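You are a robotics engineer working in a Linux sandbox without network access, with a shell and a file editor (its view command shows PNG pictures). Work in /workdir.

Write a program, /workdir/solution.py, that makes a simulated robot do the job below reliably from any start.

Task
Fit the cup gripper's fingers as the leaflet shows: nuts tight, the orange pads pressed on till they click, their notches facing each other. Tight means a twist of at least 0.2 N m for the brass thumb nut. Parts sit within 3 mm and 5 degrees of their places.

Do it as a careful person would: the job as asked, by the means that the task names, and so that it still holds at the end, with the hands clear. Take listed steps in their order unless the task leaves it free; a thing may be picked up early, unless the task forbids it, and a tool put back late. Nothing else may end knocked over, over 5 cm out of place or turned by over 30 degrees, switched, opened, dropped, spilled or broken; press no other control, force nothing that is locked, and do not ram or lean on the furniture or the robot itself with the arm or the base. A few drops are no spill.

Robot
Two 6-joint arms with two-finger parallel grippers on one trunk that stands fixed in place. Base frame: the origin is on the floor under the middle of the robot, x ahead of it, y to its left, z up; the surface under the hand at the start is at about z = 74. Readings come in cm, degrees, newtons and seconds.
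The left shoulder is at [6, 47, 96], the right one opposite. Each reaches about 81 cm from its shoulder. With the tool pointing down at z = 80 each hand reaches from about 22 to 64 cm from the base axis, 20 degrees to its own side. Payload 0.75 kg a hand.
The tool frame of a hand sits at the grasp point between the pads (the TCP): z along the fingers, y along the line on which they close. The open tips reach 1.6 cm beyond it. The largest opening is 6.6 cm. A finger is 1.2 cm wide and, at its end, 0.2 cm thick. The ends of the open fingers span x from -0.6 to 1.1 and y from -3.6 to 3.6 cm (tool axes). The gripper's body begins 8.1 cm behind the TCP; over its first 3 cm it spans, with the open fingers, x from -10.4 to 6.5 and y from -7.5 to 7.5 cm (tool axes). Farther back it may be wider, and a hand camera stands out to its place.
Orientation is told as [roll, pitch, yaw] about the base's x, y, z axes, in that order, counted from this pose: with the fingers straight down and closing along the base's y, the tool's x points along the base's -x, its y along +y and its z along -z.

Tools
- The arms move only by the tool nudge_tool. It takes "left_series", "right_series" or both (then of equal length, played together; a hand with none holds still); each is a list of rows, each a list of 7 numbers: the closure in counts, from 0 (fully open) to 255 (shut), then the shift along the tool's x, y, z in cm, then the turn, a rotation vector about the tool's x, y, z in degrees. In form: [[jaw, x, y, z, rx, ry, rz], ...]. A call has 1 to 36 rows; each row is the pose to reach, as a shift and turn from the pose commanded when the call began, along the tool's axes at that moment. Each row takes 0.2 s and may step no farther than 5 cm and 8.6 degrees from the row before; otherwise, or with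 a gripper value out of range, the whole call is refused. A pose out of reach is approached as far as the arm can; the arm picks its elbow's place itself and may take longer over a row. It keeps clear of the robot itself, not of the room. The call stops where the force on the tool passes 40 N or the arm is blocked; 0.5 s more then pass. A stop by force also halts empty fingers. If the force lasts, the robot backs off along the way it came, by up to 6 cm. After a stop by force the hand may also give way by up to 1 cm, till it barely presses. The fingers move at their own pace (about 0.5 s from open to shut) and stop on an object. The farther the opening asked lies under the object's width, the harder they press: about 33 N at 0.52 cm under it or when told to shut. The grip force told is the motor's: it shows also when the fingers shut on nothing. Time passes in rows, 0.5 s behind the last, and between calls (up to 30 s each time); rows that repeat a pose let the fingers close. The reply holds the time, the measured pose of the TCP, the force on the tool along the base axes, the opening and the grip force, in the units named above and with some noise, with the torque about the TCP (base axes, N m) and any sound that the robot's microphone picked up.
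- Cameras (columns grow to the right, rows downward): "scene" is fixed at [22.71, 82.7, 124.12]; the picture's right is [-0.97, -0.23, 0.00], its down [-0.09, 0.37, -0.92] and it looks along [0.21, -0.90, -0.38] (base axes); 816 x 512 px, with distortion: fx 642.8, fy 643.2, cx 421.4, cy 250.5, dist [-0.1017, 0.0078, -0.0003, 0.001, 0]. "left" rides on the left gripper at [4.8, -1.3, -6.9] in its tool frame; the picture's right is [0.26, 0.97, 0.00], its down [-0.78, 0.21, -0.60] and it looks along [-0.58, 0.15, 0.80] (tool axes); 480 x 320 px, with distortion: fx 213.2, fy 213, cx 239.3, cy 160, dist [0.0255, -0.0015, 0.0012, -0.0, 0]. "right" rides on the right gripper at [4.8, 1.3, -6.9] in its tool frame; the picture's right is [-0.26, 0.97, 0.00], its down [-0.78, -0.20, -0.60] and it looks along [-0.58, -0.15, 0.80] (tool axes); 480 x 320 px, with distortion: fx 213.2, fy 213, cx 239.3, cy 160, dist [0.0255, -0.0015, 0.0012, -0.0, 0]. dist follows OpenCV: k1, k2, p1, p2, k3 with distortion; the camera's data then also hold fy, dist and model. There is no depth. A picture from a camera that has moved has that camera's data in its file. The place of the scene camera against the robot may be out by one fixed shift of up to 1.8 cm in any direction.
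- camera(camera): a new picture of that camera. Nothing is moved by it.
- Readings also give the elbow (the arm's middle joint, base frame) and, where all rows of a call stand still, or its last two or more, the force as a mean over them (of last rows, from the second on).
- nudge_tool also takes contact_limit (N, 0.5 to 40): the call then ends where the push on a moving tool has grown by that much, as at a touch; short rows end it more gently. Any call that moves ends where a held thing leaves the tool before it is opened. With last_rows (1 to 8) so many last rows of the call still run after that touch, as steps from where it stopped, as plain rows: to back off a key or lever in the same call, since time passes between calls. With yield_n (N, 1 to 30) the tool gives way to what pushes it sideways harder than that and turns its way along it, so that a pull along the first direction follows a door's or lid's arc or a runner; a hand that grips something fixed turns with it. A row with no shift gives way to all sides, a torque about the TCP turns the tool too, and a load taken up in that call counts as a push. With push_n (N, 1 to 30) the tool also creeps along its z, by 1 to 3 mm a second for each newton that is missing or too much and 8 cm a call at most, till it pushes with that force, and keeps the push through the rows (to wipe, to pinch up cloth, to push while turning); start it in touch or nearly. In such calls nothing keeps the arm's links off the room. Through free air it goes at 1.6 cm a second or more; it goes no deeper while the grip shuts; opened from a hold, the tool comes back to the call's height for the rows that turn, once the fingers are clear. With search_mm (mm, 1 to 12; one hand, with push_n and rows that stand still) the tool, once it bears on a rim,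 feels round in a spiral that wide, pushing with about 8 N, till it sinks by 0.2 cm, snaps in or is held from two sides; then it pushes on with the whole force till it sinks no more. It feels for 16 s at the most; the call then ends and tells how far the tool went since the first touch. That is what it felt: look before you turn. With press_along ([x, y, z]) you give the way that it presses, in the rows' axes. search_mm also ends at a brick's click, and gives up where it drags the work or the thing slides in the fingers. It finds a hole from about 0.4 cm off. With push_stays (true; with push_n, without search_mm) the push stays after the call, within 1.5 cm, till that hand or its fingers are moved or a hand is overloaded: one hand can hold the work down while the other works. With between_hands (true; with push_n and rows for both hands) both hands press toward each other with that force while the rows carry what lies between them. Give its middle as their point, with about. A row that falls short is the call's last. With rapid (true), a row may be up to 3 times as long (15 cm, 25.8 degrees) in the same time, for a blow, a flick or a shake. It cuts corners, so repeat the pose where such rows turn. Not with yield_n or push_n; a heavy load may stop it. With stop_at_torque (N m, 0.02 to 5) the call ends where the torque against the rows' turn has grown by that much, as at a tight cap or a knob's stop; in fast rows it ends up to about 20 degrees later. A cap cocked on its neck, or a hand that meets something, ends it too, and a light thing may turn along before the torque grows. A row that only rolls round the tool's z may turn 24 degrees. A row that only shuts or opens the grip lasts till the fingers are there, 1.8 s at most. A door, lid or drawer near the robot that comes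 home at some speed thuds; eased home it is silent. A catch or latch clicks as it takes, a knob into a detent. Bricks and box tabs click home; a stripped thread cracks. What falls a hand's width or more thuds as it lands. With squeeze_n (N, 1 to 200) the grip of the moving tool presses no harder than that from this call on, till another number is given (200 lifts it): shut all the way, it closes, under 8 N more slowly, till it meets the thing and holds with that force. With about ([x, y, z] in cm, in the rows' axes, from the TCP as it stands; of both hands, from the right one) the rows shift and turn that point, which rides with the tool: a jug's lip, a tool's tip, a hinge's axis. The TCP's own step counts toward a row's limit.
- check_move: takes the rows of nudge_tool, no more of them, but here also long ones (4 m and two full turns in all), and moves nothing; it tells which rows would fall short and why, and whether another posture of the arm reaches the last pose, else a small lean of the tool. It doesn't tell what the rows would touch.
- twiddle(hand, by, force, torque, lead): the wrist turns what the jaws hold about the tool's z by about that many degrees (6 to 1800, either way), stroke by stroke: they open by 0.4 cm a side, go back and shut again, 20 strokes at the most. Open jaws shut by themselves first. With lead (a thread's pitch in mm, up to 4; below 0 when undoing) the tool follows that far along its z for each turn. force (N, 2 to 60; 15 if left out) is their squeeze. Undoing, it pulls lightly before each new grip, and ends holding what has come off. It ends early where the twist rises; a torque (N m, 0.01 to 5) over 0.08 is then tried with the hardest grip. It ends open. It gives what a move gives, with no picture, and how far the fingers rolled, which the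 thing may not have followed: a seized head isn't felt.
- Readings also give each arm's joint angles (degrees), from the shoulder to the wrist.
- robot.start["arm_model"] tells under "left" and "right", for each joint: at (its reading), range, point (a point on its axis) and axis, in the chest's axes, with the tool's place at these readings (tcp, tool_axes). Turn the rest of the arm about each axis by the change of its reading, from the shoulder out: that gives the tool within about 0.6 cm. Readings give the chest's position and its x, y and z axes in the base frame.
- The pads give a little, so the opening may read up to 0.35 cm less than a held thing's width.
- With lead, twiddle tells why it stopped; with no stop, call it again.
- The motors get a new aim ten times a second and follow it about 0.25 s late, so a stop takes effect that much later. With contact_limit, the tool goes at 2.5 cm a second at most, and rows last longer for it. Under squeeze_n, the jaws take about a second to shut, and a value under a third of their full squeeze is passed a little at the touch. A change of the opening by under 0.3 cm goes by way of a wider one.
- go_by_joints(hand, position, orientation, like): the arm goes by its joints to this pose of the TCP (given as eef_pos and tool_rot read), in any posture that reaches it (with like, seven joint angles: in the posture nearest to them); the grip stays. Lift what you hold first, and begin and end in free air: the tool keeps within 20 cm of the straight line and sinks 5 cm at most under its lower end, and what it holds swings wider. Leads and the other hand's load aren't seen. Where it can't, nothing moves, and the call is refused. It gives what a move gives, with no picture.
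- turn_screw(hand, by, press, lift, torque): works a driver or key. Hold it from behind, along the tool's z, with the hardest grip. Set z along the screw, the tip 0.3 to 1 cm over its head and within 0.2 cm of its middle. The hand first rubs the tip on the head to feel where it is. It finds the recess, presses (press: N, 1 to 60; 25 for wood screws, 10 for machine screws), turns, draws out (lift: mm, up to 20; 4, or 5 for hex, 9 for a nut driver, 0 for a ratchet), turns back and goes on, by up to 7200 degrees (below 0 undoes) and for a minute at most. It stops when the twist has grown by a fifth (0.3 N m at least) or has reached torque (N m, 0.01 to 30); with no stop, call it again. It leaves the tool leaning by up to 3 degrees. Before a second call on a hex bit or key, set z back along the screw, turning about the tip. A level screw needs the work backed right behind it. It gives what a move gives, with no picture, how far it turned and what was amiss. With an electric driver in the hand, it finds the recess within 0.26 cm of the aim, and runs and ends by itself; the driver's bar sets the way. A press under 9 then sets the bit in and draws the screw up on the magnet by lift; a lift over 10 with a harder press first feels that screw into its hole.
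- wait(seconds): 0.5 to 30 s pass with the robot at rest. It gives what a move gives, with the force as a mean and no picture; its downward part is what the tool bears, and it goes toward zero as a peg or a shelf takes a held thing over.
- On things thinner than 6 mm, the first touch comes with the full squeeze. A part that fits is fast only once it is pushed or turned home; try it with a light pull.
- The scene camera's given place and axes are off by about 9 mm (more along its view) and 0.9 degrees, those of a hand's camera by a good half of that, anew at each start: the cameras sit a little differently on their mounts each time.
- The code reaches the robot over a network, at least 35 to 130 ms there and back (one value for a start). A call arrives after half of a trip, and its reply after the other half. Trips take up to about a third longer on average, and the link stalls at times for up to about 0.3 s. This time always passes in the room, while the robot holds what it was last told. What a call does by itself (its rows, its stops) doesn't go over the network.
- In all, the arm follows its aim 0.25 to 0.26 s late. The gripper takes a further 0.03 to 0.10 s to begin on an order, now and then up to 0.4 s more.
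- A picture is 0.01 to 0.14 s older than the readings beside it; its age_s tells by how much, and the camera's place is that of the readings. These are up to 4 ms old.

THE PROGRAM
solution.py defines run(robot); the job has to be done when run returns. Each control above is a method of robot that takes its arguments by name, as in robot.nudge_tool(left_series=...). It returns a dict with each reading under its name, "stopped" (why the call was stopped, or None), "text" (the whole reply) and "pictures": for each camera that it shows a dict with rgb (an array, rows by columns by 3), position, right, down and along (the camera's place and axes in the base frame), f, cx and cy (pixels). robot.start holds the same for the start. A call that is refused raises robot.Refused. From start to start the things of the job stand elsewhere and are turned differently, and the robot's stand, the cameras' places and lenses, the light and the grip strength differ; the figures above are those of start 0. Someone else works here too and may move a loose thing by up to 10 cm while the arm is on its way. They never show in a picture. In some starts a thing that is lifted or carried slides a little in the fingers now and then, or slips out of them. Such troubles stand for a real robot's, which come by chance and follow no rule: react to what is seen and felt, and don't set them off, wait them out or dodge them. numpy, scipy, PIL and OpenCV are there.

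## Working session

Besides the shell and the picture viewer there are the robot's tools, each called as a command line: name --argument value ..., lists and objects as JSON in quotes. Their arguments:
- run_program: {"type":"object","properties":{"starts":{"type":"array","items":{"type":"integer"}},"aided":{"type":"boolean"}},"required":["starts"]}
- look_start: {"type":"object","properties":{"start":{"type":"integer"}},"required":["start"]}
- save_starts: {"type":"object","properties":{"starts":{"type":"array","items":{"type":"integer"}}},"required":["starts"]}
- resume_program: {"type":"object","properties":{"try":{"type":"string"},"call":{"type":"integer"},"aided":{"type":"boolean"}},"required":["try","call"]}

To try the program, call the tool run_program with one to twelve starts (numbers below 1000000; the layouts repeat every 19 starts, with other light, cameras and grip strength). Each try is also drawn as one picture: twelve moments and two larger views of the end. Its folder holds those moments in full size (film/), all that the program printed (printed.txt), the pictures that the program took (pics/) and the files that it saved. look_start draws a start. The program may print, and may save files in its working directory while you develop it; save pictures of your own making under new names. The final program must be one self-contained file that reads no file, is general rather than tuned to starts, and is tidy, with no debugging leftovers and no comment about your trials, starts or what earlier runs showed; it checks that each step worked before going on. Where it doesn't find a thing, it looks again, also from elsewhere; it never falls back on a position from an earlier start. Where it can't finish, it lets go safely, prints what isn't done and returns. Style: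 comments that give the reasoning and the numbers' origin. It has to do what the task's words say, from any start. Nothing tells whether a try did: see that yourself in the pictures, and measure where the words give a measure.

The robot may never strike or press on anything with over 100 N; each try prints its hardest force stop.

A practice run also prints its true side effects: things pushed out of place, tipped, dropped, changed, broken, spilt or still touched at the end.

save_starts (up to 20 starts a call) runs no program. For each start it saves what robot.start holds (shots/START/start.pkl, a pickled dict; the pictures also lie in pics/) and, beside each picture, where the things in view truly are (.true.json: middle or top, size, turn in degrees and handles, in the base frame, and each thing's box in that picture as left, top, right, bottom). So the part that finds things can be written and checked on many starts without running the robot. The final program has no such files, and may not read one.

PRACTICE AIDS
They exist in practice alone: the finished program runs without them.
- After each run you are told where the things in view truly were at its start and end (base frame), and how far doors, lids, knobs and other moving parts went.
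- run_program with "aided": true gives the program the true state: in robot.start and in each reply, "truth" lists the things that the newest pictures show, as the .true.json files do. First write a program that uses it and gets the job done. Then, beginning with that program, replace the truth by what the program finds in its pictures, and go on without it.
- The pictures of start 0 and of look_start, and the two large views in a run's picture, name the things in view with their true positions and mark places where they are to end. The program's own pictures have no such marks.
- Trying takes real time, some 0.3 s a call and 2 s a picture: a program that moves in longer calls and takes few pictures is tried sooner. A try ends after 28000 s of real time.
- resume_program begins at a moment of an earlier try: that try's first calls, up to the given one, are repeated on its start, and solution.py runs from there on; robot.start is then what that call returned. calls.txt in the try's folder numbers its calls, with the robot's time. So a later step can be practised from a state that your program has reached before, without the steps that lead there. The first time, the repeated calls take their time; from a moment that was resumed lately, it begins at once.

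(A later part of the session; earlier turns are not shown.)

View /tmp/p.png

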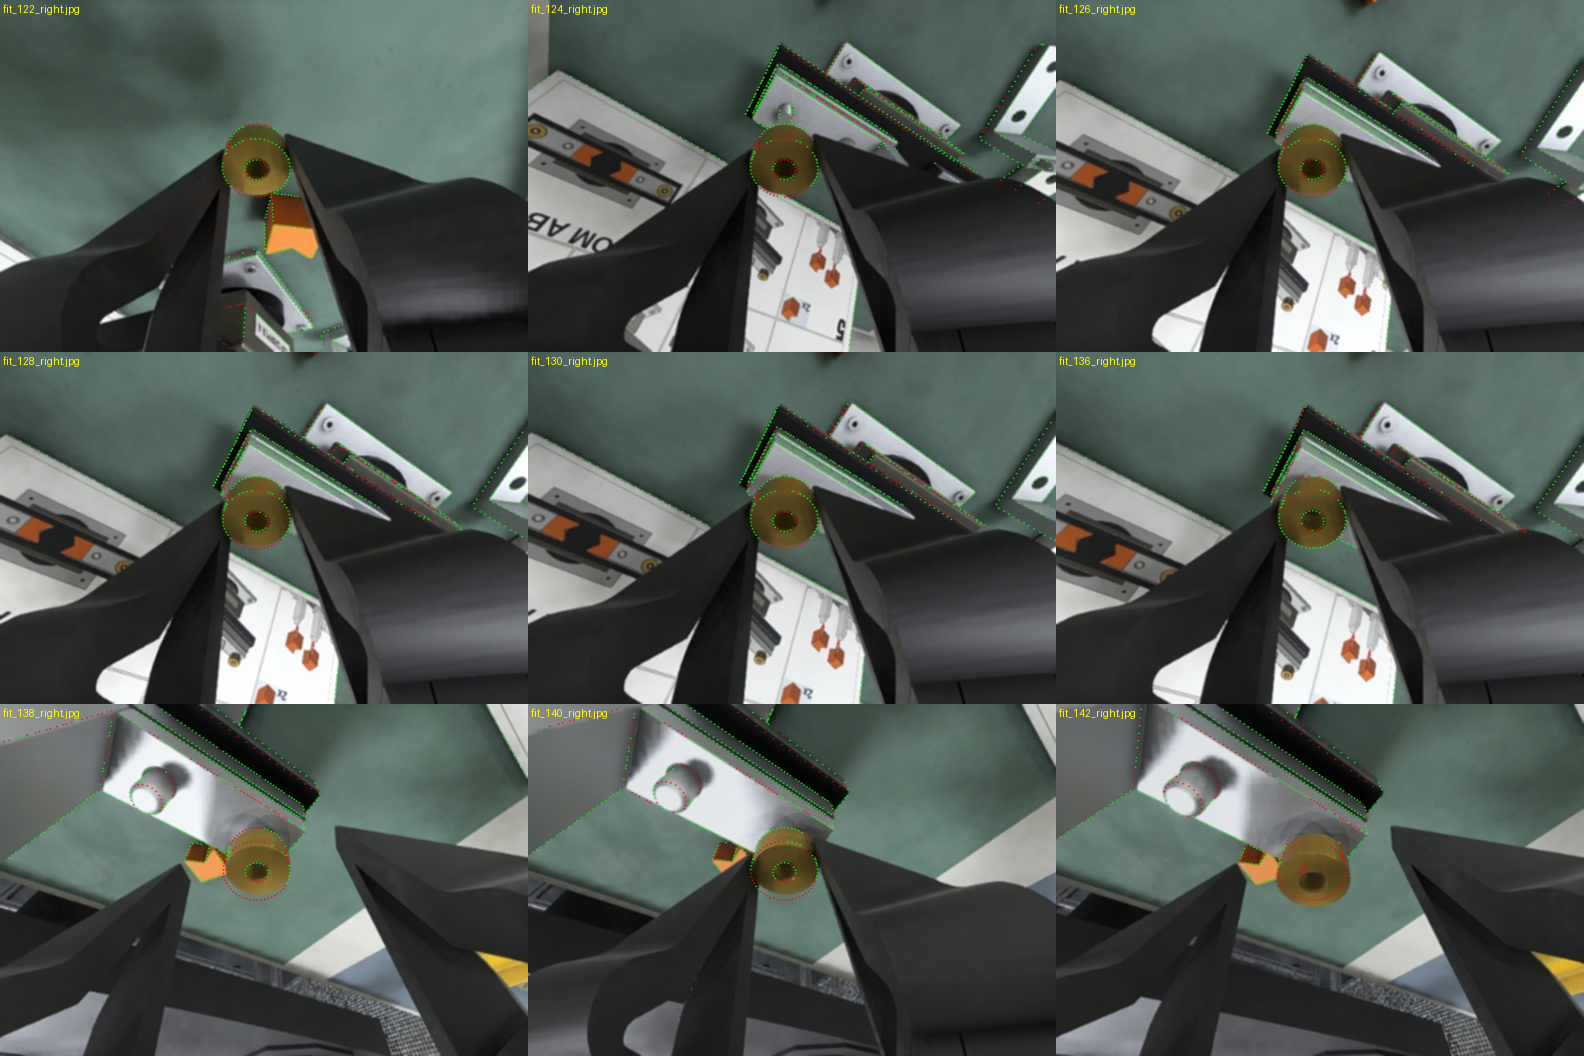

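```bash
cd /workdir; ls; wc -l src/*.py dev/*.py; cat src/a_geometry.py src/b_models.py
```

```text
__pycache__
dev
pics
runs
shots
solution.py
src
start0
   196 src/a_geometry.py
   178 src/b_models.py
   390 src/c_vision.py
   102 src/d_search.py
    87 src/e_arm.py
   204 src/f_cell.py
    71 src/g_grips.py
    51 dev/ba1.py
    57 dev/ba2.py
    22 dev/carve.py
    36 dev/err1.py
    35 dev/fit0.py
    39 dev/hand1.py
    64 dev/hooks.py
    59 dev/kin0.py
    21 dev/kin1.py
    34 dev/lib.py
    17 dev/load.py
    21 dev/mock.py
    17 dev/mont.py
    13 dev/play1.py
    18 dev/play2.py
    51 dev/play3.py
    15 dev/plot.py
     7 dev/t_chroma.py
     8 dev/t_dow.py
    13 dev/t_ekf.py
    15 dev/t_find0.py
    17 dev/t_leaf.py
    27 dev/t_plan.py
    16 dev/t_replay.py
    11 dev/t_search.py
   120 dev/vis0.py
    10 dev/x1.py
    10 dev/x2.py
    18 dev/x_survey.py
    32 dev/xbase.py
    41 dev/xlib.py
    18 dev/zoom.py
  2161 total
"""Fits a cup gripper's dowels, fingers, thumb nuts and pads in the leaflet's order.

The joints are soft and their readings are degrees off, so the program calibrates itself as it
goes: it fits edge models of all things to its pictures, and one Kalman filter holds the things'
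poses together with the errors of arms and cameras. Grips and ways are planned on that map, and
each step is checked in a new picture. Units are cm and radians; poses are 4x4 frames.
"""
import functools
import itertools

import cv2
import numpy as np
from scipy.spatial import ConvexHull, cKDTree
from scipy.spatial.transform import Rotation

DEG = np.pi / 180
X, Y, Z = 0, 1, 2
UP = np.array([0.0, 0.0, 1.0])
TABLE = 74.0  # from the task; the map is tied to it, and the arms' heights are calibrated to suit


# ------------------------------------------------------------------------------------- geometry

def shift(x=0.0, y=0.0, z=0.0):
    """Translations; like spin, it takes arrays and then returns a stack of frames."""
    pose = np.zeros(np.broadcast(x, y, z).shape + (4, 4)) + np.eye(4)
    pose[..., 0, 3], pose[..., 1, 3], pose[..., 2, 3] = x, y, z
    return pose


def spin(axis, angle):
    pose = np.zeros(np.shape(angle) + (4, 4)) + np.eye(4)
    j, k = (axis + 1) % 3, (axis + 2) % 3
    pose[..., j, j] = pose[..., k, k] = np.cos(angle)
    pose[..., k, j], pose[..., j, k] = np.sin(angle), -np.sin(angle)
    return pose


def invert(pose):
    back = np.zeros(pose.shape) + np.eye(4)
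    back[..., :3, :3] = np.swapaxes(pose[..., :3, :3], -1, -2)
    back[..., :3, 3:] = -back[..., :3, :3] @ pose[..., :3, 3:]
    return back


def rotate(pose, vectors):
    return np.asarray(vectors, float) @ np.swapaxes(pose[..., :3, :3], -1, -2)


def place(pose, points):
    """Points (n, 3) taken through a frame, or through each frame of a stack."""
    return rotate(pose, points) + pose[..., None, :3, 3]


def twist(six):
    """The frame of a shift and a rotation vector."""
    six = np.asarray(six, float)
    pose = shift(six[..., 0], six[..., 1], six[..., 2])
    pose[..., :3, :3] = Rotation.from_rotvec(six[..., 3:]).as_matrix()
    return pose


def untwist(pose):
    return np.concatenate([pose[..., :3, 3], Rotation.from_matrix(pose[..., :3, :3]).as_rotvec()], -1)


def adjoint(pose):
    """Turns a small twist in the frame's axes into the same motion in its parent's axes."""
    out = np.kron(np.eye(2), pose[:3, :3])
    out[:3, 3:] = np.cross(pose[:3, 3], pose[:3, :3].T).T
    return out


def length(vectors):
    return np.linalg.norm(vectors, axis=-1)


def unit(vectors):
    return vectors / (length(vectors)[..., None] + 1e-12)


def spaced(a, b, step):
    """Points from a to b, both included, at most a step apart."""
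    a, b = np.asarray(a, float), np.asarray(b, float)
    return np.linspace(a, b, int(np.ceil(length(b - a) / step)) + 1)


def rectangle(x0, x1, y0, y1, z):
    return [(x0, y0, z), (x1, y0, z), (x1, y1, z), (x0, y1, z)]


def circle(x, y, z, radius, count):
    angle = np.arange(count) * 2 * np.pi / count
    return np.c_[x + radius * np.cos(angle), y + radius * np.sin(angle), np.full(count, z)]


class Shape:
    """A thing as convex solids, for clearance and hiding, and as the edges that a camera sees."""

    def __init__(self):
        self.planes, self.corners, self.barrels = [], [], []
        self.wire = np.zeros((0, 3))  # points along the solids' edges
        self.ends, self.edge_ids = np.zeros((0, 2, 3)), np.zeros(0, int)

    def solid(self, bottom, top):
        """The hull of two outlines with as many corners each."""
        corners = np.array([*bottom, *top], float)
        self.corners.append(corners)
        self.planes.append(np.unique(ConvexHull(corners).equations.round(5), axis=0))
        wire = [spaced(a, b, 0.6) for a, b in self.sides(bottom, top)]
        self.wire = np.unique(np.vstack([self.wire, *wire]).round(3), axis=0)
        return self

    @staticmethod
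    def sides(bottom, top):
        return [*zip(bottom, np.roll(bottom, 1, 0)), *zip(top, np.roll(top, 1, 0)), *zip(bottom, top)]

    def curve(self, points):
        """One edge, kept as short pieces."""
        self.ends = np.vstack([self.ends, np.stack([points[:-1], points[1:]], 1)])
        self.edge_ids = np.r_[self.edge_ids, np.full(len(points) - 1, len(self.edge_ids))]
        return self

    def lines(self, pairs):
        for a, b in pairs:
            self.curve(spaced(a, b, max(0.12, length(np.subtract(b, a)) / 60))[1:-1])
        return self

    def ring(self, x, y, z, radius):
        points = circle(x, y, z, radius, max(20, int(40 * radius)))
        return self.curve(np.vstack([points, points[:1]]))

    def box(self, x0, x1, y0, y1, z0, z1, edges=True):
        bottom, top = rectangle(x0, x1, y0, y1, z0), rectangle(x0, x1, y0, y1, z1)
        return self.solid(bottom, top).lines(self.sides(bottom, top) if edges else [])

    def barrel(self, x, y, z0, z1, radius, edges=True):
        if edges:
            self.barrels.append((x, y, z0, z1, radius))
        return self.solid(circle(x, y, z0, radius, 12), circle(x, y, z1, radius, 12))

    def middle(self):
        return (self.wire.min(0) + self.wire.max(0)) / 2

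    def radius(self):
        return length(self.wire - self.middle).max()

    def distance(self, points):
        """How far points lie outside (a little less near corners); negative inside."""
        return np.min([(points @ p[:, :3].T + p[:, 3]).max(-1) for p in self.planes], axis=0)

    def entry(self, eye, rays, grow=0.0):
        """The multiple of each ray at which it first enters the shape; infinite for a miss."""
        first = np.full(len(rays), np.inf)
        for planes in self.planes:
            slope = planes[:, :3] @ rays.T + 1e-12
            t = (grow - planes[:, :3] @ eye - planes[:, 3])[:, None] / slope
            enter, leave = np.where(slope < 0, t, 0).max(0), np.where(slope > 0, t, np.inf).min(0)
            first = np.where(enter < leave, np.minimum(first, enter), first)
        return first

    def hides(self, eye, points, grow=-0.02, short=0.05):
        """Whether the shape, grown a little, stands before the points by more than short."""
        return self.entry(eye, points - eye, grow) < 1 - short / length(points - eye)

    def outline(self, eye, pitch):
        """Points, directions and numbers of the edges seen from eye, about pitch (an angle) apart."""
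        ends, ids = [self.ends], [self.edge_ids]
        for x, y, z0, z1, radius in self.barrels:
            bearing = np.arctan2(eye[1] - y, eye[0] - x)
            graze = np.arccos(radius / max(radius, np.hypot(eye[0] - x, eye[1] - y)))
            for angle in (bearing - graze, bearing + graze):
                side = (x + radius * np.cos(angle), y + radius * np.sin(angle))
                points = spaced((*side, z0 + 0.1), (*side, z1 - 0.1), 0.12)
                ids.append(np.full(len(points) - 1, sum(map(len, ends))))
                ends.append(np.stack([points[:-1], points[1:]], 1))
        ends, ids = np.vstack(ends), np.concatenate(ids)
        steps = np.cumsum(length(unit(ends[:, 1] - eye) - unit(ends[:, 0] - eye))) // pitch
        keep = np.flatnonzero(np.diff(steps, prepend=0))
        keep = keep[~self.hides(eye, ends[keep].mean(1))] if self.planes else keep
        return ends[keep].mean(1), unit(ends[keep, 1] - ends[keep, 0]), ids[keep]


def clearance(shape, poses, other, other_pose, enough=4.0):
    """The gap between a shape at each of the poses and another one, counted up to enough."""
    between = invert(other_pose) @ poses
    gap = np.full(len(poses), enough)
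    near = other.distance(place(between, [shape.middle]))[:, 0] < shape.radius + enough
    if near.any():
        gap[near] = np.minimum(other.distance(place(between[near], shape.wire)).min(1),
                               shape.distance(place(invert(between[near]), other.wire)).min(1))
    return np.minimum(gap, enough)


# ---------------------------------------------------------------------------- models of the things
# All sizes were measured by fitting these models to close pictures from many sides. Each origin
# is the middle of the underside, with z up.

JAW_TOP, HOLE_Y, STUD_Y, STUD_TOP = 9.95, 6.2, 11.0, 13.3  # the body; its rail runs along y
HOLE_DEPTH = 1.55
FOOT, POST_X, POST_TOP, FINGER_TOP = 1.15, -4.17, 6.53, 8.0  # the finger; its post is at -x
DOWEL_HOLE_X, STUD_HOLE_X = -1.57, 3.23
DOWEL_LENGTH, NUT_HEIGHT, PAD_HEIGHT = 4.4, 1.6, 3.0


def body_shape():
    shape = Shape().box(-5.5, 5.5, -8.0, 8.0, 0.0, 0.6).barrel(0, 0, 0.6, 3.3, 4.2, edges=False)
    shape.box(-3.53, 3.53, -5.89, 5.89, 3.3, 6.43).box(-2.73, 2.73, -13.13, 13.13, 6.43, 8.4)
    for side in (1, -1):
        shape.box(-1.79, 1.79, side * 2.42, side * 12.69, 8.4, JAW_TOP)
        shape.ring(0, side * HOLE_Y, JAW_TOP, 0.63).barrel(0, side * STUD_Y, JAW_TOP, STUD_TOP, 0.38)
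    return shape


def finger_shape():
    profile = [(-4.85, 0), (4.85, 0), (4.85, FOOT), (-3.49, FOOT), (-3.49, POST_TOP), (-4.85, POST_TOP)]
    shape = Shape().lines(Shape.sides(*[[(x, y, z) for x, z in profile] for y in (-1.6, 1.6)]))
    shape.box(-4.85, 4.85, -1.6, 1.6, 0, FOOT, edges=False)
    shape.box(-4.85, -3.49, -1.6, 1.6, 0, POST_TOP, edges=False)
    shape.box(-4.55, -3.77, -1.0, 1.0, POST_TOP, 7.73)  # the tang, up to its chamfer
    shape.solid(rectangle(-4.55, -3.77, -1.0, 1.0, 7.73), rectangle(-4.35, -3.97, -0.8, 0.8, FINGER_TOP))
    return shape.ring(DOWEL_HOLE_X, 0, FOOT, 0.63).ring(STUD_HOLE_X, 0, FOOT, 0.47)


def pad_shape():
    """The notch is at -x."""
    half = [(-0.61, 0), (-1.5, 1.41), (-1.5, 1.7), (1.5, 1.7)]
    profile = half + [(x, -y) for x, y in half[:0:-1]]
    shape = Shape().lines(Shape.sides(*[[(x, y, z) for x, y in profile] for z in (0, PAD_HEIGHT)]))
    for side in (1, -1):
        shape.solid(*[[(x, side * y, z) for x, y in half + [(1.5, 0)]] for z in (0, PAD_HEIGHT)])
    return shape


def nut_shape():
    shape = Shape().barrel(0, 0, 0, NUT_HEIGHT, 1.31)
    for z in (0, NUT_HEIGHT):
        shape.ring(0, 0, z, 1.31).ring(0, 0, z, 0.45)
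    return shape


def dowel_shape():
    """Its rims are drawn half way up the chamfers, where the outline shows."""
    shape = Shape().barrel(0, 0, 0, DOWEL_LENGTH, 0.58)
    return shape.ring(0, 0, 0.04, 0.57).ring(0, 0, DOWEL_LENGTH - 0.02, 0.55)


def block_shape():
    return Shape().box(-5.0, 5.0, -2.2, 2.2, 0, 2.2).ring(-2.8, 0, 2.2, 0.69).ring(2.8, 0, 2.2, 0.69)


def leaflet_shape():
    """A board that leans back along x from its foot, with the room of its stand behind it."""
    face = [(0, -21.08, 0.3), (0, 21.08, 0.3), (14.93, 21.08, 26.5), (14.93, -21.08, 26.5)]
    shape = Shape().lines(zip(face, np.roll(face, 1, 0)))
    return shape.solid(face, [(15.2, y, z) for _, y, z in face])


SHAPES = {"body": body_shape(), "leaflet": leaflet_shape(), "block": block_shape(), "finger": finger_shape(),
          "pad": pad_shape(), "nut": nut_shape(), "dowel": dowel_shape()}
ROUND = ("dowel", "nut")  # alike from all sides, and either way up

# Points well inside each kind, where its colour must show from any side.
CORES = {"body": [(0, 0, 5)] + [(0, y, 8.4) for y in (-11, -7, -3, 3, 7, 11)],
         "leaflet": [(x, y, 1.76 * x) for x in (3, 9) for y in (0, -19, 19)],
         "block": [(x, y, 1.1) for x in (0, -4, 4) for y in (0, -1.2, 1.2)],
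         "finger": [(x, 0, 0.6) for x in (0.8, -3.5, 4.2)] + [(POST_X, 0, z) for z in (2.5, 4.2, 6)],
         "pad": [(0.4, y, z) for y in (0, -1, 1) for z in (1.5, 0.6, 2.4)],
         "nut": [(0.8, 0, 0.8), (-0.8, 0, 0.8), (0, 0.8, 0.8), (0, -0.8, 0.8)],
         "dowel": [(0, 0, z) for z in (2.2, 0.6, 1.4, 3.0, 3.8)]}


def rests(kind):
    """The ways a kind can lie on a table at height 0, upright first, its first core over the origin."""
    tips = {"dowel": [(Y, 90)], "nut": [(Y, 90)], "pad": [(X, 90), (X, -90), (Y, 90), (Y, -90), (X, 180)],
            "finger": [(X, 90), (X, -90), (Y, -90), (Y, 142.2)]}  # the last stands on tang and toe
    turned = [spin(axis, angle * DEG) for axis, angle in [(X, 0)] + tips.get(kind, [])]
    return [shift(*-place(pose, CORES[kind])[0, :2], -place(pose, SHAPES[kind].wire)[:, 2].min() * (i > 0)) @ pose
            for i, pose in enumerate(turned)]


# The robot's hand in the tool frame. A finger's tip is 0.97 wide, with its middle 0.29 off the TCP.
TIP_Z, TIP_X, FULL_OPENING = 1.63, 0.29, 6.6
PAD_Z = 1.0  # the middle of what the fingertips hold, along the tool


@functools.lru_cache(None)
def jaws_shape(opening):
    shape, gap = Shape(), opening / 2
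    for side in (1, -1):
        tip = rectangle(-0.2, 0.77, side * (gap - 0.02), side * (gap + 0.24), TIP_Z)
        waist = rectangle(-2.22, 2.1, side * (gap + 0.55), side * (gap + 2.65), -4.0)
        root = rectangle(-2.8, 2.6, side * (gap + 0.55), side * (gap + 3.0), -8.1)
        shape.solid(tip, waist).solid(waist, root)
    return shape


def palm_shape():
    """Slide, housing, camera and motor; the task gives the outer bounds."""
    shape = Shape()
    for box in ((-2.8, 2.8, -7.5, 7.5, -11.5, -8.1), (-10.4, 0, -2.4, 2.4, -13.5, -8.4),
                (3.8, 6.5, -2.5, 2.5, -11.0, -6.5), (-3.2, 3.2, -3.2, 3.2, -23.0, -11.0)):
        shape.box(*box, edges=False)
    return shape


def open_jaws_outline():
    """The three edges of each open finger that its own camera sees against the background."""
    shape, gap = Shape(), FULL_OPENING / 2
    near, far = np.array([0.771, gap - 0.017, TIP_Z]), np.array([-0.194, gap - 0.017, TIP_Z])
    edges = ((near, far, 0.85), (far, np.array([-2.223, gap + 0.546, -4.0]), 0.9),
             (near + (0, 0.255, 0), np.array([1.709, gap + 2.216, -3.0]), 0.75))
    for a, b, part in edges:
        for side in (1, -1):
            shape.lines([(a * (1, side, 1), (a + part * (b - a)) * (1, side, 1))])
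    return shape


PALM, OPEN_JAWS = palm_shape(), open_jaws_outline()


def jaws(opening):
    return jaws_shape(round(float(opening) * 20) / 20)


# ---------------------------------------------------------------------------- the arms' geometry
# Link lengths as in robot.start["arm_model"]. The six moving joints are counted alike for both
# arms: swing, shoulder, elbow, forearm roll, wrist bend and tool roll.

UPPER_ARM, FOREARM, HAND = (5.96, 0.0, 30.0), 30.0, 19.975
# Some degrees inside the joints' ranges, and clear of the stretched elbow and straight wrist.
JOINT_LOW = np.array([-170, -100, 30, -165, 12, -168]) * DEG
JOINT_HIGH = np.array([170, 67, 170, 165, 122, 168]) * DEG


def links(joints):
    """The frames at the six joints and of the tool, counted from the shoulder."""
    q = np.moveaxis(np.asarray(joints), -1, 0)
    steps = (spin(Z, q[0]), spin(Y, q[1]), shift(*UPPER_ARM) @ spin(Y, q[2]),
             shift(z=FOREARM) @ spin(Z, q[3]), spin(Y, q[4]), spin(Z, q[5]), shift(z=HAND))
    return list(itertools.accumulate(steps, np.matmul))


def joints_for(tool):
    """The inverse of links, elbow up. Out of reach the elbow comes out stretched."""
    wrist = tool[..., :3, 3] - HAND * tool[..., :3, 2]
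    span, upper, crook = length(wrist), length(UPPER_ARM), np.arctan2(UPPER_ARM[0], UPPER_ARM[2])
    swing = np.arctan2(wrist[..., 1], wrist[..., 0])
    rise = np.arccos(np.clip((upper ** 2 + span ** 2 - FOREARM ** 2) / (2 * upper * span), -1, 1))
    shoulder = np.arccos(wrist[..., 2] / span) - rise - crook
    elbow = np.arccos(np.clip((span ** 2 - upper ** 2 - FOREARM ** 2) / (2 * upper * FOREARM), -1, 1)) + crook
    rest = invert(spin(Z, swing) @ spin(Y, shoulder + elbow)) @ tool
    return np.stack([swing, shoulder, elbow, np.arctan2(rest[..., 1, 2], rest[..., 0, 2]),
                     np.arccos(rest[..., 2, 2].clip(-1, 1)), np.arctan2(rest[..., 2, 1], -rest[..., 2, 0])], -1)


def joint_twists(joints):
    """Columns: the twist, at the shoulder, of a turn of each joint."""
    frames = links(joints)
    return np.array([adjoint(frame)[:, 3 + axis] for frame, axis in zip(frames, (Z, Y, Y, Z, Y, Z))]).T


def within_reach(joints):
    return ((joints > JOINT_LOW) & (joints < JOINT_HIGH)).all(-1)


def tool_reading(reply, hand):
    pose = shift(*reply[hand + "_eef_pos"])
    pose[:3, :3] = Rotation.from_euler("xyz", reply[hand + "_tool_rot"], degrees=True).as_matrix()
    return pose @ spin(Y, np.pi)
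```

```bash
cd /workdir; cat src/c_vision.py
```

```text
# ------------------------------------------------------------------------------------- pictures

class Picture:
    """One picture, with the camera's pose as read and, once it is fitted, as it truly was."""

    SLANTS = 8  # edge directions that are told apart

    def __init__(self, camera, data):
        self.camera = camera
        self.rgb = cv2.GaussianBlur(np.array(data["rgb"], np.float32), (0, 0), 0.6)
        self.develop()
        self.size = np.array(self.image.shape[1::-1])
        self.focal = np.array([data["f"], data.get("fy", data["f"])])
        self.centre = np.array([data["cx"], data["cy"]])
        self.distortion = np.array(data.get("dist", np.zeros(5)), float)
        self.read = shift(*data["position"])
        axes = np.array([data["right"], data["down"], data["along"]]).T
        self.read[:3, :3] = Rotation.from_matrix(axes).as_matrix()
        self.pose = self.read
        self.joints = None  # of the arm that carries the camera
        self.robot_parts = []  # (shape, pose in the camera's frame) of what the robot hides

    def develop(self):
        """Brightness, warmth and yellowness. Steel mirrors the mat and differs from it mostly in the
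        ratio of red to green, which shadows and highlights don't change; so that is raised."""
        red, green, blue = cv2.split(self.rgb + 1)
        self.warm, self.yellow = np.log(red / green), np.log(green / blue)
        self.mat = np.median(self.warm[(self.warm < -0.12) & (self.yellow > 0.03)][::7].tolist() + [-0.2])
        warmth = 260 * (red - np.float32(np.exp(self.mat)) * green) / np.maximum(np.maximum(red, green), 70)
        self.image = cv2.merge([0.58 * (red + green + blue), warmth, 0.7 * (red - blue)])
        self.edges = self.edge_maps()

    def project(self, points):
        """Pixels of points given in the camera's frame (OpenCV's lens model)."""
        depth = np.maximum(points[..., 2], 1e-3)
        x, y = (points[..., 0] / depth).clip(-2, 2), (points[..., 1] / depth).clip(-2, 2)
        (k1, k2, p1, p2), r2 = self.distortion[:4], x * x + y * y
        radial = 1 + r2 * (k1 + k2 * r2)
        return np.stack([x * radial + 2 * p1 * x * y + p2 * (r2 + 2 * x * x),
                         y * radial + 2 * p2 * x * y + p1 * (r2 + 2 * y * y)], -1) * self.focal + self.centre

    def contains(self, pixels):
        return ((pixels > 3) & (pixels < self.size - 4)).all(-1)

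    def index(self, pixels):
        whole = (pixels + 0.5).astype(int).clip(0, self.size - 1)
        return whole[..., 1], whole[..., 0]

    def slant(self, across):
        return np.round(np.arctan2(across[..., 1], across[..., 0]) / np.pi * self.SLANTS).astype(int) % self.SLANTS

    def normals(self, points, directions):
        along = unit(self.project(points + 0.01 * directions) - self.project(points))
        return along[..., ::-1] * (1, -1)

    def edge_maps(self):
        """For each direction, how clearly (0 to 1) an edge runs that way; 6 grey levels a pixel give a half."""
        gx, gy = (cv2.Sobel(self.image, -1, dx, 1 - dx, scale=1 / 8) for dx in (1, 0))
        xx, xy, yy = (cv2.transform(a * b, np.ones((1, 3))) for a, b in ((gx, gx), (gx, gy), (gy, gy)))
        angles = np.arange(self.SLANTS) * np.pi / self.SLANTS
        across = np.sqrt(np.abs([xx * c * c + 2 * xy * c * s + yy * s * s for c, s in
                                 zip(np.cos(angles), np.sin(angles))]), dtype=np.float32)
        clear = np.maximum(across - 1.2 * np.roll(across, self.SLANTS // 2, 0) - 1.5, 0)
        return clear / (clear + 6)

    def widened_edges(self):
        """The edge maps as bytes, widened by 0, 1 and 2 pixels to each side."""
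        return np.array([[cv2.dilate(np.uint8(255 * m), np.ones((size, size))) for m in self.edges] for size in (1, 3, 5)])

    def tint(self, kind):
        """Where the picture has the kind's colour. Log ratios red/green and green/blue are -0.2, 0.13
        on the mat, 0.0, 0.06 on steel, 0.2, 1.25 on brass and 0.6, 1.0 on the pads."""
        warm, yellow = self.warm, self.yellow
        if kind == "pad":
            return (warm > 0.42) & (yellow > 0.45)
        if kind == "nut":
            return (warm > 0.0) & (warm < 0.42) & (yellow > 0.55)
        return (warm > self.mat + 0.045) & (warm < 0.2) & (yellow < 0.35)

    def depths(self, blockers):
        """For each pixel, how far the view is free of the (shape, pose in the camera's frame) pairs."""
        grid = np.mgrid[:self.size[1]:4, :self.size[0]:4][::-1].reshape(2, -1).T + 1.5
        lens = np.array([[self.focal[0], 0, self.centre[0]], [0, self.focal[1], self.centre[1]], [0, 0, 1]])
        rays = np.c_[cv2.undistortPoints(grid[:, None].copy(), lens, self.distortion)[:, 0], np.ones(len(grid))]
        depth = np.full(len(grid), 200.0)
        for shape, pose in blockers:
            back = invert(pose)
            depth = np.minimum(depth, shape.entry(back[:3, 3], rotate(back, rays), 0.1))
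        return np.float32(depth).reshape(-(-self.size[1] // 4), -1).repeat(4, 0).repeat(4, 1)

    def nearest_edges(self, pixels, normals, reach, shiny):
        """The way along each normal to the likeliest edge (NaN for none), and that edge's contrast."""
        steps = np.arange(-reach - 1, reach + 1.01, 0.5)
        line = pixels[:, None] + steps[:, None] * normals[:, None]
        profile = sum(cv2.remap(self.image, np.float32(line + k * normals[:, None, ::-1] * (1, -1)), None,
                                cv2.INTER_LINEAR, borderMode=cv2.BORDER_REPLICATE) for k in (-1, 0, 1)) / 3
        profile[..., 0] *= 0.35 if shiny else 1  # highlights make false edges
        slope = length(profile[:, 2:] - profile[:, :-2]) / np.sqrt(3)
        before, here, after, steps = slope[:, :-2], slope[:, 1:-1], slope[:, 2:], steps[2:-2]
        peak = (here >= before) & (here > after) & (here > 3.0)  # the grain gives up to 3 grey levels
        best = np.arange(len(here)), (peak * np.sqrt(here) * np.exp(-0.5 * (steps / (0.6 * reach)) ** 2)).argmax(1)
        fine = 0.25 * (before - after)[best] / np.minimum((before - 2 * here + after)[best], -1e-6)
        return np.where(peak[best], steps[best[1]] + fine, np.nan), here[best]


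class Fit:
    """A shape fitted to the edges of one picture, starting from an expected pose and its spread."""

    def __init__(self, picture, shape, expected, spread, blockers, seed=0):
        self.picture, self.shape, self.expected, self.blockers = picture, shape, expected, blockers
        self.spread, self.offset, self.shiny = spread, np.zeros(6), shape is SHAPES["dowel"]
        self.count = self.match = self.blur = 0
        self.sample()
        if self.count >= 8:
            self.blur = np.sqrt(np.einsum("ij,jk,ik->i", self.slopes, spread, self.slopes).mean())
            if self.blur > 1.5:
                self.rough_search(np.random.default_rng(seed))
            for reach in (3.5, 2.5, 2.0):
                if self.sample() >= 8:
                    self.refine(reach)

    @property
    def pose(self):
        return self.expected @ twist(self.offset)

    @property
    def good(self):
        """Right fits match 0.65 to 0.95 of the edges, and less on a dowel, whose sides mirror the mat.
        The wider the search, the more edges match by chance."""
        return self.match > (0.33 if self.shiny else 0.52) + 0.015 * min(self.blur, 8) and self.surprise < 5

    def sample(self):
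        """Picks edge points 3 pixels apart that nothing hides, and how the pose moves them."""
        picture, pose = self.picture, self.pose
        points, directions, ids = self.shape.outline(invert(pose)[:3, 3], 3 / picture.focal[0])
        seen = place(pose, points)
        keep = np.flatnonzero(picture.contains(picture.project(seen)))
        for shape, where in self.blockers:
            back = invert(where)
            keep = keep[~shape.hides(back[:3, 3], place(back, seen[keep]), grow=0.08, short=0.3)]
        self.points, self.ids, self.count, self.match = points[keep], ids[keep], len(keep), 0
        self.shares = np.bincount(self.ids)[self.ids] ** -0.6  # long edges alone fit in many places
        self.pixels = picture.project(seen[keep])
        self.normals = picture.normals(seen[keep], rotate(pose, directions[keep]))
        moved = picture.project(place(pose @ twist(1e-4 * np.eye(6)), self.points))
        self.slopes = ((moved - self.pixels) * self.normals).sum(-1).T / 1e-4
        return self.count

    def rough_search(self, random):
        """Draws poses from the spread and closes in on those whose edges lie on the picture's."""
        picture, shares = self.picture, np.cumsum(self.shares)
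        every = np.unique(np.searchsorted(shares, np.linspace(0, shares[-1], 150)))
        points, slants = self.points[every], picture.slant(self.normals[every])
        low = (self.pixels.min(0) - 4 * self.blur - 12).astype(int).clip(0)
        high = (self.pixels.max(0) + 4 * self.blur + 12).astype(int).clip(None, picture.size)
        maps = picture.edges[:, low[1]:high[1], low[0]:high[0]]
        maps = [m - cv2.blur(m, (21, 21)) for m in maps]  # clutter counts for nothing
        spread = 2 * self.spread
        for width in np.geomspace(np.clip(self.blur / 3, 1.2, 4), 1, 4 if self.blur < 5 else 8):
            soft = np.array([cv2.GaussianBlur(m, (0, 0), width) for m in maps])
            tries = random.multivariate_normal(self.offset, spread, 500 if self.blur < 5 else 2000, check_valid="ignore")
            pixels = picture.project(place(self.expected @ twist(tries), points))
            column, row = np.moveaxis((pixels - low + 0.5).astype(int).clip(0, high - low - 1), -1, 0)
            best = tries[np.argsort(-soft[slants, row, column].sum(1))[:30]]
            self.offset, spread = best[:4].mean(0), 1.3 * np.cov(best.T)

    def refine(self, reach):
        """One robust least-squares step. Shading shifts a whole edge by some 0.35 pixels, so an edge
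        counts as two measurements at most; edges that crowd each other are easily mistaken."""
        gaps, contrast = self.picture.nearest_edges(self.pixels, self.normals, reach, self.shiny)
        found, gaps = np.isfinite(gaps), np.nan_to_num(gaps)
        weights = found * contrast / (contrast + 8) / np.maximum(np.bincount(self.ids)[self.ids] / 2, 2) / 0.35 ** 2
        pairs = cKDTree(self.pixels).query_pairs(3.5, output_type="ndarray")
        a, b = pairs.T
        crowded = (self.ids[a] != self.ids[b]) & (abs((self.normals[a] * self.normals[b]).sum(1)) > 0.9)
        weights[pairs[crowded].ravel()] *= 0.2
        wanted = gaps + self.slopes @ self.offset
        for _ in range(6):
            robust = weights / (1 + ((wanted - self.slopes @ self.offset) / (reach / 4)) ** 2)
            self.information = self.slopes.T @ (self.slopes * robust[:, None])
            self.offset = self.spread @ np.linalg.solve(np.eye(6) + self.information @ self.spread,
                                                        self.slopes.T @ (robust * wanted))
        left = wanted - self.slopes @ self.offset
        self.pull = self.slopes.T @ (robust * left)
        self.surprise = np.sqrt(abs(self.offset @ self.pull))  # in standard deviations of the spread
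        self.hits = found & (abs(left) < 1.0)
        self.match = np.average(self.hits, weights=self.shares)


# -------------------------------------------------------------------------------------- the map

class Thing:
    def __init__(self, kind):
        self.kind, self.shape = kind, SHAPES[kind]
        self.holder = None  # the hand that carries it; its pose is then kept in the tool frame
        self.fitted = False
        self.sight = None  # True or False where the last picture showed it, or showed it missing


class Map:
    """Poses of things, cameras and arms in one Kalman filter. Each entry has six error terms.

    A hand camera truly is at base * links(readings + offsets) * sway * mount. Base, offsets and
    mount are fixed for a start. Sway is the little that they leave, and fades as the arm moves.
    """

    SWAY = np.r_[[0.05] * 3, [0.12 * DEG] * 3]

    def __init__(self, start):
        self.frames, self.slots, self.spread, self.things = {}, {}, np.zeros((0, 0)), []
        self.shoulders, self.mounts, self.offsets, self.last_tool = {}, {}, {}, {}
        # The spreads are the task's figures for cameras and readings, taken a little wide.
        self.enter("scene", Picture("scene", start["pictures"]["scene"]).read, [1.2, 1.2, 1.5] + [1.0 * DEG] * 3)
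        for hand in ("left", "right"):
            self.shoulders[hand] = shift(*np.add(start["chest position"], start["arm_model"][hand]["point"][1]))
            self.mounts[hand] = invert(tool_reading(start, hand)) @ Picture(hand, start["pictures"][hand]).read
            self.offsets[hand], self.last_tool[hand] = np.zeros(6), np.eye(4)
            self.enter((hand, "base"), self.shoulders[hand], [0.5] * 3 + [0.3 * DEG] * 3)
            self.enter((hand, "offsets"), None, np.array([1.0, 0.8, 0.8, 3.5, 3.0, 3.5]) * DEG)
            self.enter((hand, "sway"), np.eye(4), self.SWAY)
            self.enter((hand, "mount"), self.mounts[hand], [0.35, 0.35, 0.6] + [0.35 * DEG] * 3)
        self.priors = {key: self.spread[slot, slot].copy() for key, slot in self.slots.items()}

    def enter(self, key, pose, deviations):
        """Sets an entry, unrelated to all others."""
        if key not in self.slots:
            self.slots[key] = slice(len(self.spread), len(self.spread) + 6)
            self.spread = np.pad(self.spread, (0, 6))
        slot = self.slots[key]
        self.frames[key] = pose
        self.spread[slot] = self.spread[:, slot] = 0
        self.spread[slot, slot] = np.diag(np.square(deviations))

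    def loosen(self, thing, slide, rise, tilt, turn):
        """Admits that a thing may have moved: sideways, up, and about level and upright axes."""
        pose = self.pose(thing)
        axes = adjoint(invert(pose) @ shift(*place(pose, [thing.shape.middle])[0]))
        if thing.kind in ROUND:
            axes[5] = 0
        slot = self.slots[thing]
        self.spread[slot, slot] += axes @ np.diag(np.square([slide, slide, rise, tilt, tilt, turn])) @ axes.T

    def loosen_held(self, thing, slide, swing):
        """Admits that a thing may have slid between the fingertips, or swung about the pinch."""
        axes = adjoint(invert(self.frames[thing]) @ shift(TIP_X, 0, PAD_Z))
        if thing.kind in ROUND:
            axes[5] = 0
        slot = self.slots[thing]
        self.spread[slot, slot] += axes @ np.diag(np.square([slide, slide / 3, slide, swing / 3, swing, swing / 3])) @ axes.T

    def put(self, thing, pose, *looseness):
        if thing not in self.things:
            self.things.append(thing)
        thing.holder = None
        self.enter(thing, pose, np.zeros(6))
        self.loosen(thing, *looseness)

    def tool(self, hand, joints):
        return self.frames[hand, "base"] @ links(joints + self.offsets[hand])[-1] @ self.frames[hand, "sway"]

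    def joints(self, hand, tools):
        """The joint readings at which the tool truly has these poses."""
        from_base = invert(self.frames[hand, "base"]) @ tools @ invert(self.frames[hand, "sway"])
        return joints_for(from_base) - self.offsets[hand]

    def pose(self, thing):
        return self.last_tool[thing.holder] @ self.frames[thing] if thing.holder else self.frames[thing]

    def camera(self, picture):
        hand = picture.camera
        return self.frames[hand] if hand == "scene" else self.tool(hand, picture.joints) @ self.frames[hand, "mount"]

    def moved(self, hand, joints):
        """Takes note of an arm's move: its sway is another one after some 15 cm or 40 degrees."""
        way = untwist(invert(self.last_tool[hand]) @ self.tool(hand, joints))
        keep, slot = np.exp(-length(way[:3]) / 15 - length(way[3:]) / (40 * DEG)), self.slots[hand, "sway"]
        self.frames[hand, "sway"] = twist(keep * untwist(self.frames[hand, "sway"]))
        self.spread[slot] *= keep
        self.spread[:, slot] *= keep
        self.spread[slot, slot] += np.diag((1 - keep ** 2) * self.SWAY ** 2)
        self.last_tool[hand] = self.tool(hand, joints)

    def effect(self, key, pose):
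        """The twist that the error terms give an entry which stands at this pose."""
        out = np.zeros((6, len(self.spread)))
        out[:, self.slots[key]] = adjoint(pose)
        return out

    def tool_effect(self, hand, joints):
        base = self.frames[hand, "base"]
        out = self.effect((hand, "base"), base) + self.effect((hand, "sway"), self.tool(hand, joints))
        out[:, self.slots[hand, "offsets"]] = adjoint(base) @ joint_twists(joints + self.offsets[hand])
        return out

    def in_view(self, picture, thing):
        """A thing's pose in a camera's frame (for None, the tool's), and how the error terms move it."""
        hand = picture.camera
        if thing is None or thing.holder == hand:
            mount = self.frames[hand, "mount"]
            pose = np.eye(4) if thing is None else self.frames[thing]
            effect = (0 if thing is None else self.effect(thing, pose)) - self.effect((hand, "mount"), mount)
            return invert(mount) @ pose, adjoint(invert(pose)) @ effect
        camera, pose = self.camera(picture), self.frames[thing]
        effect = self.effect(thing, pose) - self.effect(hand if hand == "scene" else (hand, "mount"), camera)
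        if hand != "scene":
            effect -= self.tool_effect(hand, picture.joints)
        return invert(camera) @ pose, adjoint(invert(pose)) @ effect

    def hand_over(self, thing, hand, joints):
        """A thing goes into a hand's frame when it is gripped, and out of it when it is let go."""
        sign, tool, pose = (1 if thing.holder else -1), self.tool(hand, joints), self.pose(thing)
        change = np.eye(len(self.spread))
        change[self.slots[thing]] += sign * adjoint(invert(pose)) @ self.tool_effect(hand, joints)
        self.spread = change @ self.spread @ change.T
        self.frames[thing], thing.holder = (pose, None) if thing.holder else (invert(tool) @ pose, hand)

    def fit(self, picture, thing):
        expected, effect = self.in_view(picture, thing)
        spread = effect @ self.spread @ effect.T
        if thing is None:
            return Fit(picture, OPEN_JAWS, expected, spread, [])
        others = [other for other in self.things if other is not thing and other.holder in (None, picture.camera)]
        back = invert(self.camera(picture))
        blockers = picture.robot_parts + [(other.shape, back @ self.pose(other)) for other in others]
        fit = Fit(picture, thing.shape, expected, spread, blockers)
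        for seed in range(1, 1 + min(int(fit.blur / 3), 4)):  # a wide search may end in the wrong place
            fit = max(fit, Fit(picture, thing.shape, expected, spread, blockers, seed), key=lambda fit: fit.match)
        return fit

    def absorb(self, fit, thing):
        """The filter's update, made twice over since the first errors are large."""
        total = np.zeros(len(self.spread))
        for _ in range(2):
            pose, effect = self.in_view(fit.picture, thing)
            gain = self.spread @ effect.T @ np.linalg.inv(np.eye(6) + fit.information @ effect @ self.spread @ effect.T)
            step = gain @ (fit.pull - fit.information @ (untwist(invert(fit.pose) @ pose) - effect @ total)) - total
            total += step
            for key, slot in self.slots.items():
                if self.frames[key] is None:
                    self.offsets[key[0]] = self.offsets[key[0]] + step[slot]
                else:
                    self.frames[key] = self.frames[key] @ twist(step[slot])
        self.spread -= gain @ fit.information @ effect @ self.spread
        self.spread = (self.spread + self.spread.T) / 2
        if fit.picture.joints is not None:
            self.last_tool[fit.picture.camera] = self.tool(fit.picture.camera, fit.picture.joints)

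    def study(self, camera, data, opening=None):
        """Fits all that is known to a new picture, large things first, and returns the picture."""
        picture = Picture(camera, data)
        if camera != "scene":
            picture.joints = joints_for(invert(self.shoulders[camera]) @ picture.read @ invert(self.mounts[camera]))
            self.moved(camera, picture.joints)
            if opening > FULL_OPENING - 0.1:  # the open fingers show where the camera sits on the hand
                fit = self.fit(picture, None)
                if fit.match > 0.6 and fit.surprise < 6:
                    self.absorb(fit, None)
            picture.robot_parts = [(jaws(opening), invert(self.frames[camera, "mount"]))]
        for thing in sorted(self.things, key=lambda thing: list(SHAPES).index(thing.kind)):
            self.check(picture, thing)
        picture.pose = self.camera(picture)
        return picture

    def distrust(self, camera):
        """Gives back half of the first doubt about a camera and its arm, after a fit that misled."""
        for key, prior in self.priors.items():
            if camera in (key, key[0]):
                self.spread[self.slots[key], self.slots[key]] += prior / 4

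    def check(self, picture, thing):
        """Takes a thing's fit if it is good; a poor one in plain view means that the thing is gone."""
        thing.sight = None
        if thing.holder not in (None, picture.camera):
            return
        fit = self.fit(picture, thing)
        if thing.kind == "body" and fit.count > 100 and not fit.good:  # it is bolted down: the fault is ours
            self.distrust(picture.camera)
            fit = self.fit(picture, thing)
        if fit.count < 8 or fit.blur > fit.count / 3:  # too little shows to be told from its surroundings
            return
        if fit.good:
            self.absorb(fit, thing)
            thing.sight = True
            if thing.kind == "leaflet":  # its print is full of false edges, so it must not sway the calibration
                self.loosen(thing, 0.7, 0.1, 0.2 * DEG, 1 * DEG)
        elif fit.count > 20:
            thing.sight = False
```

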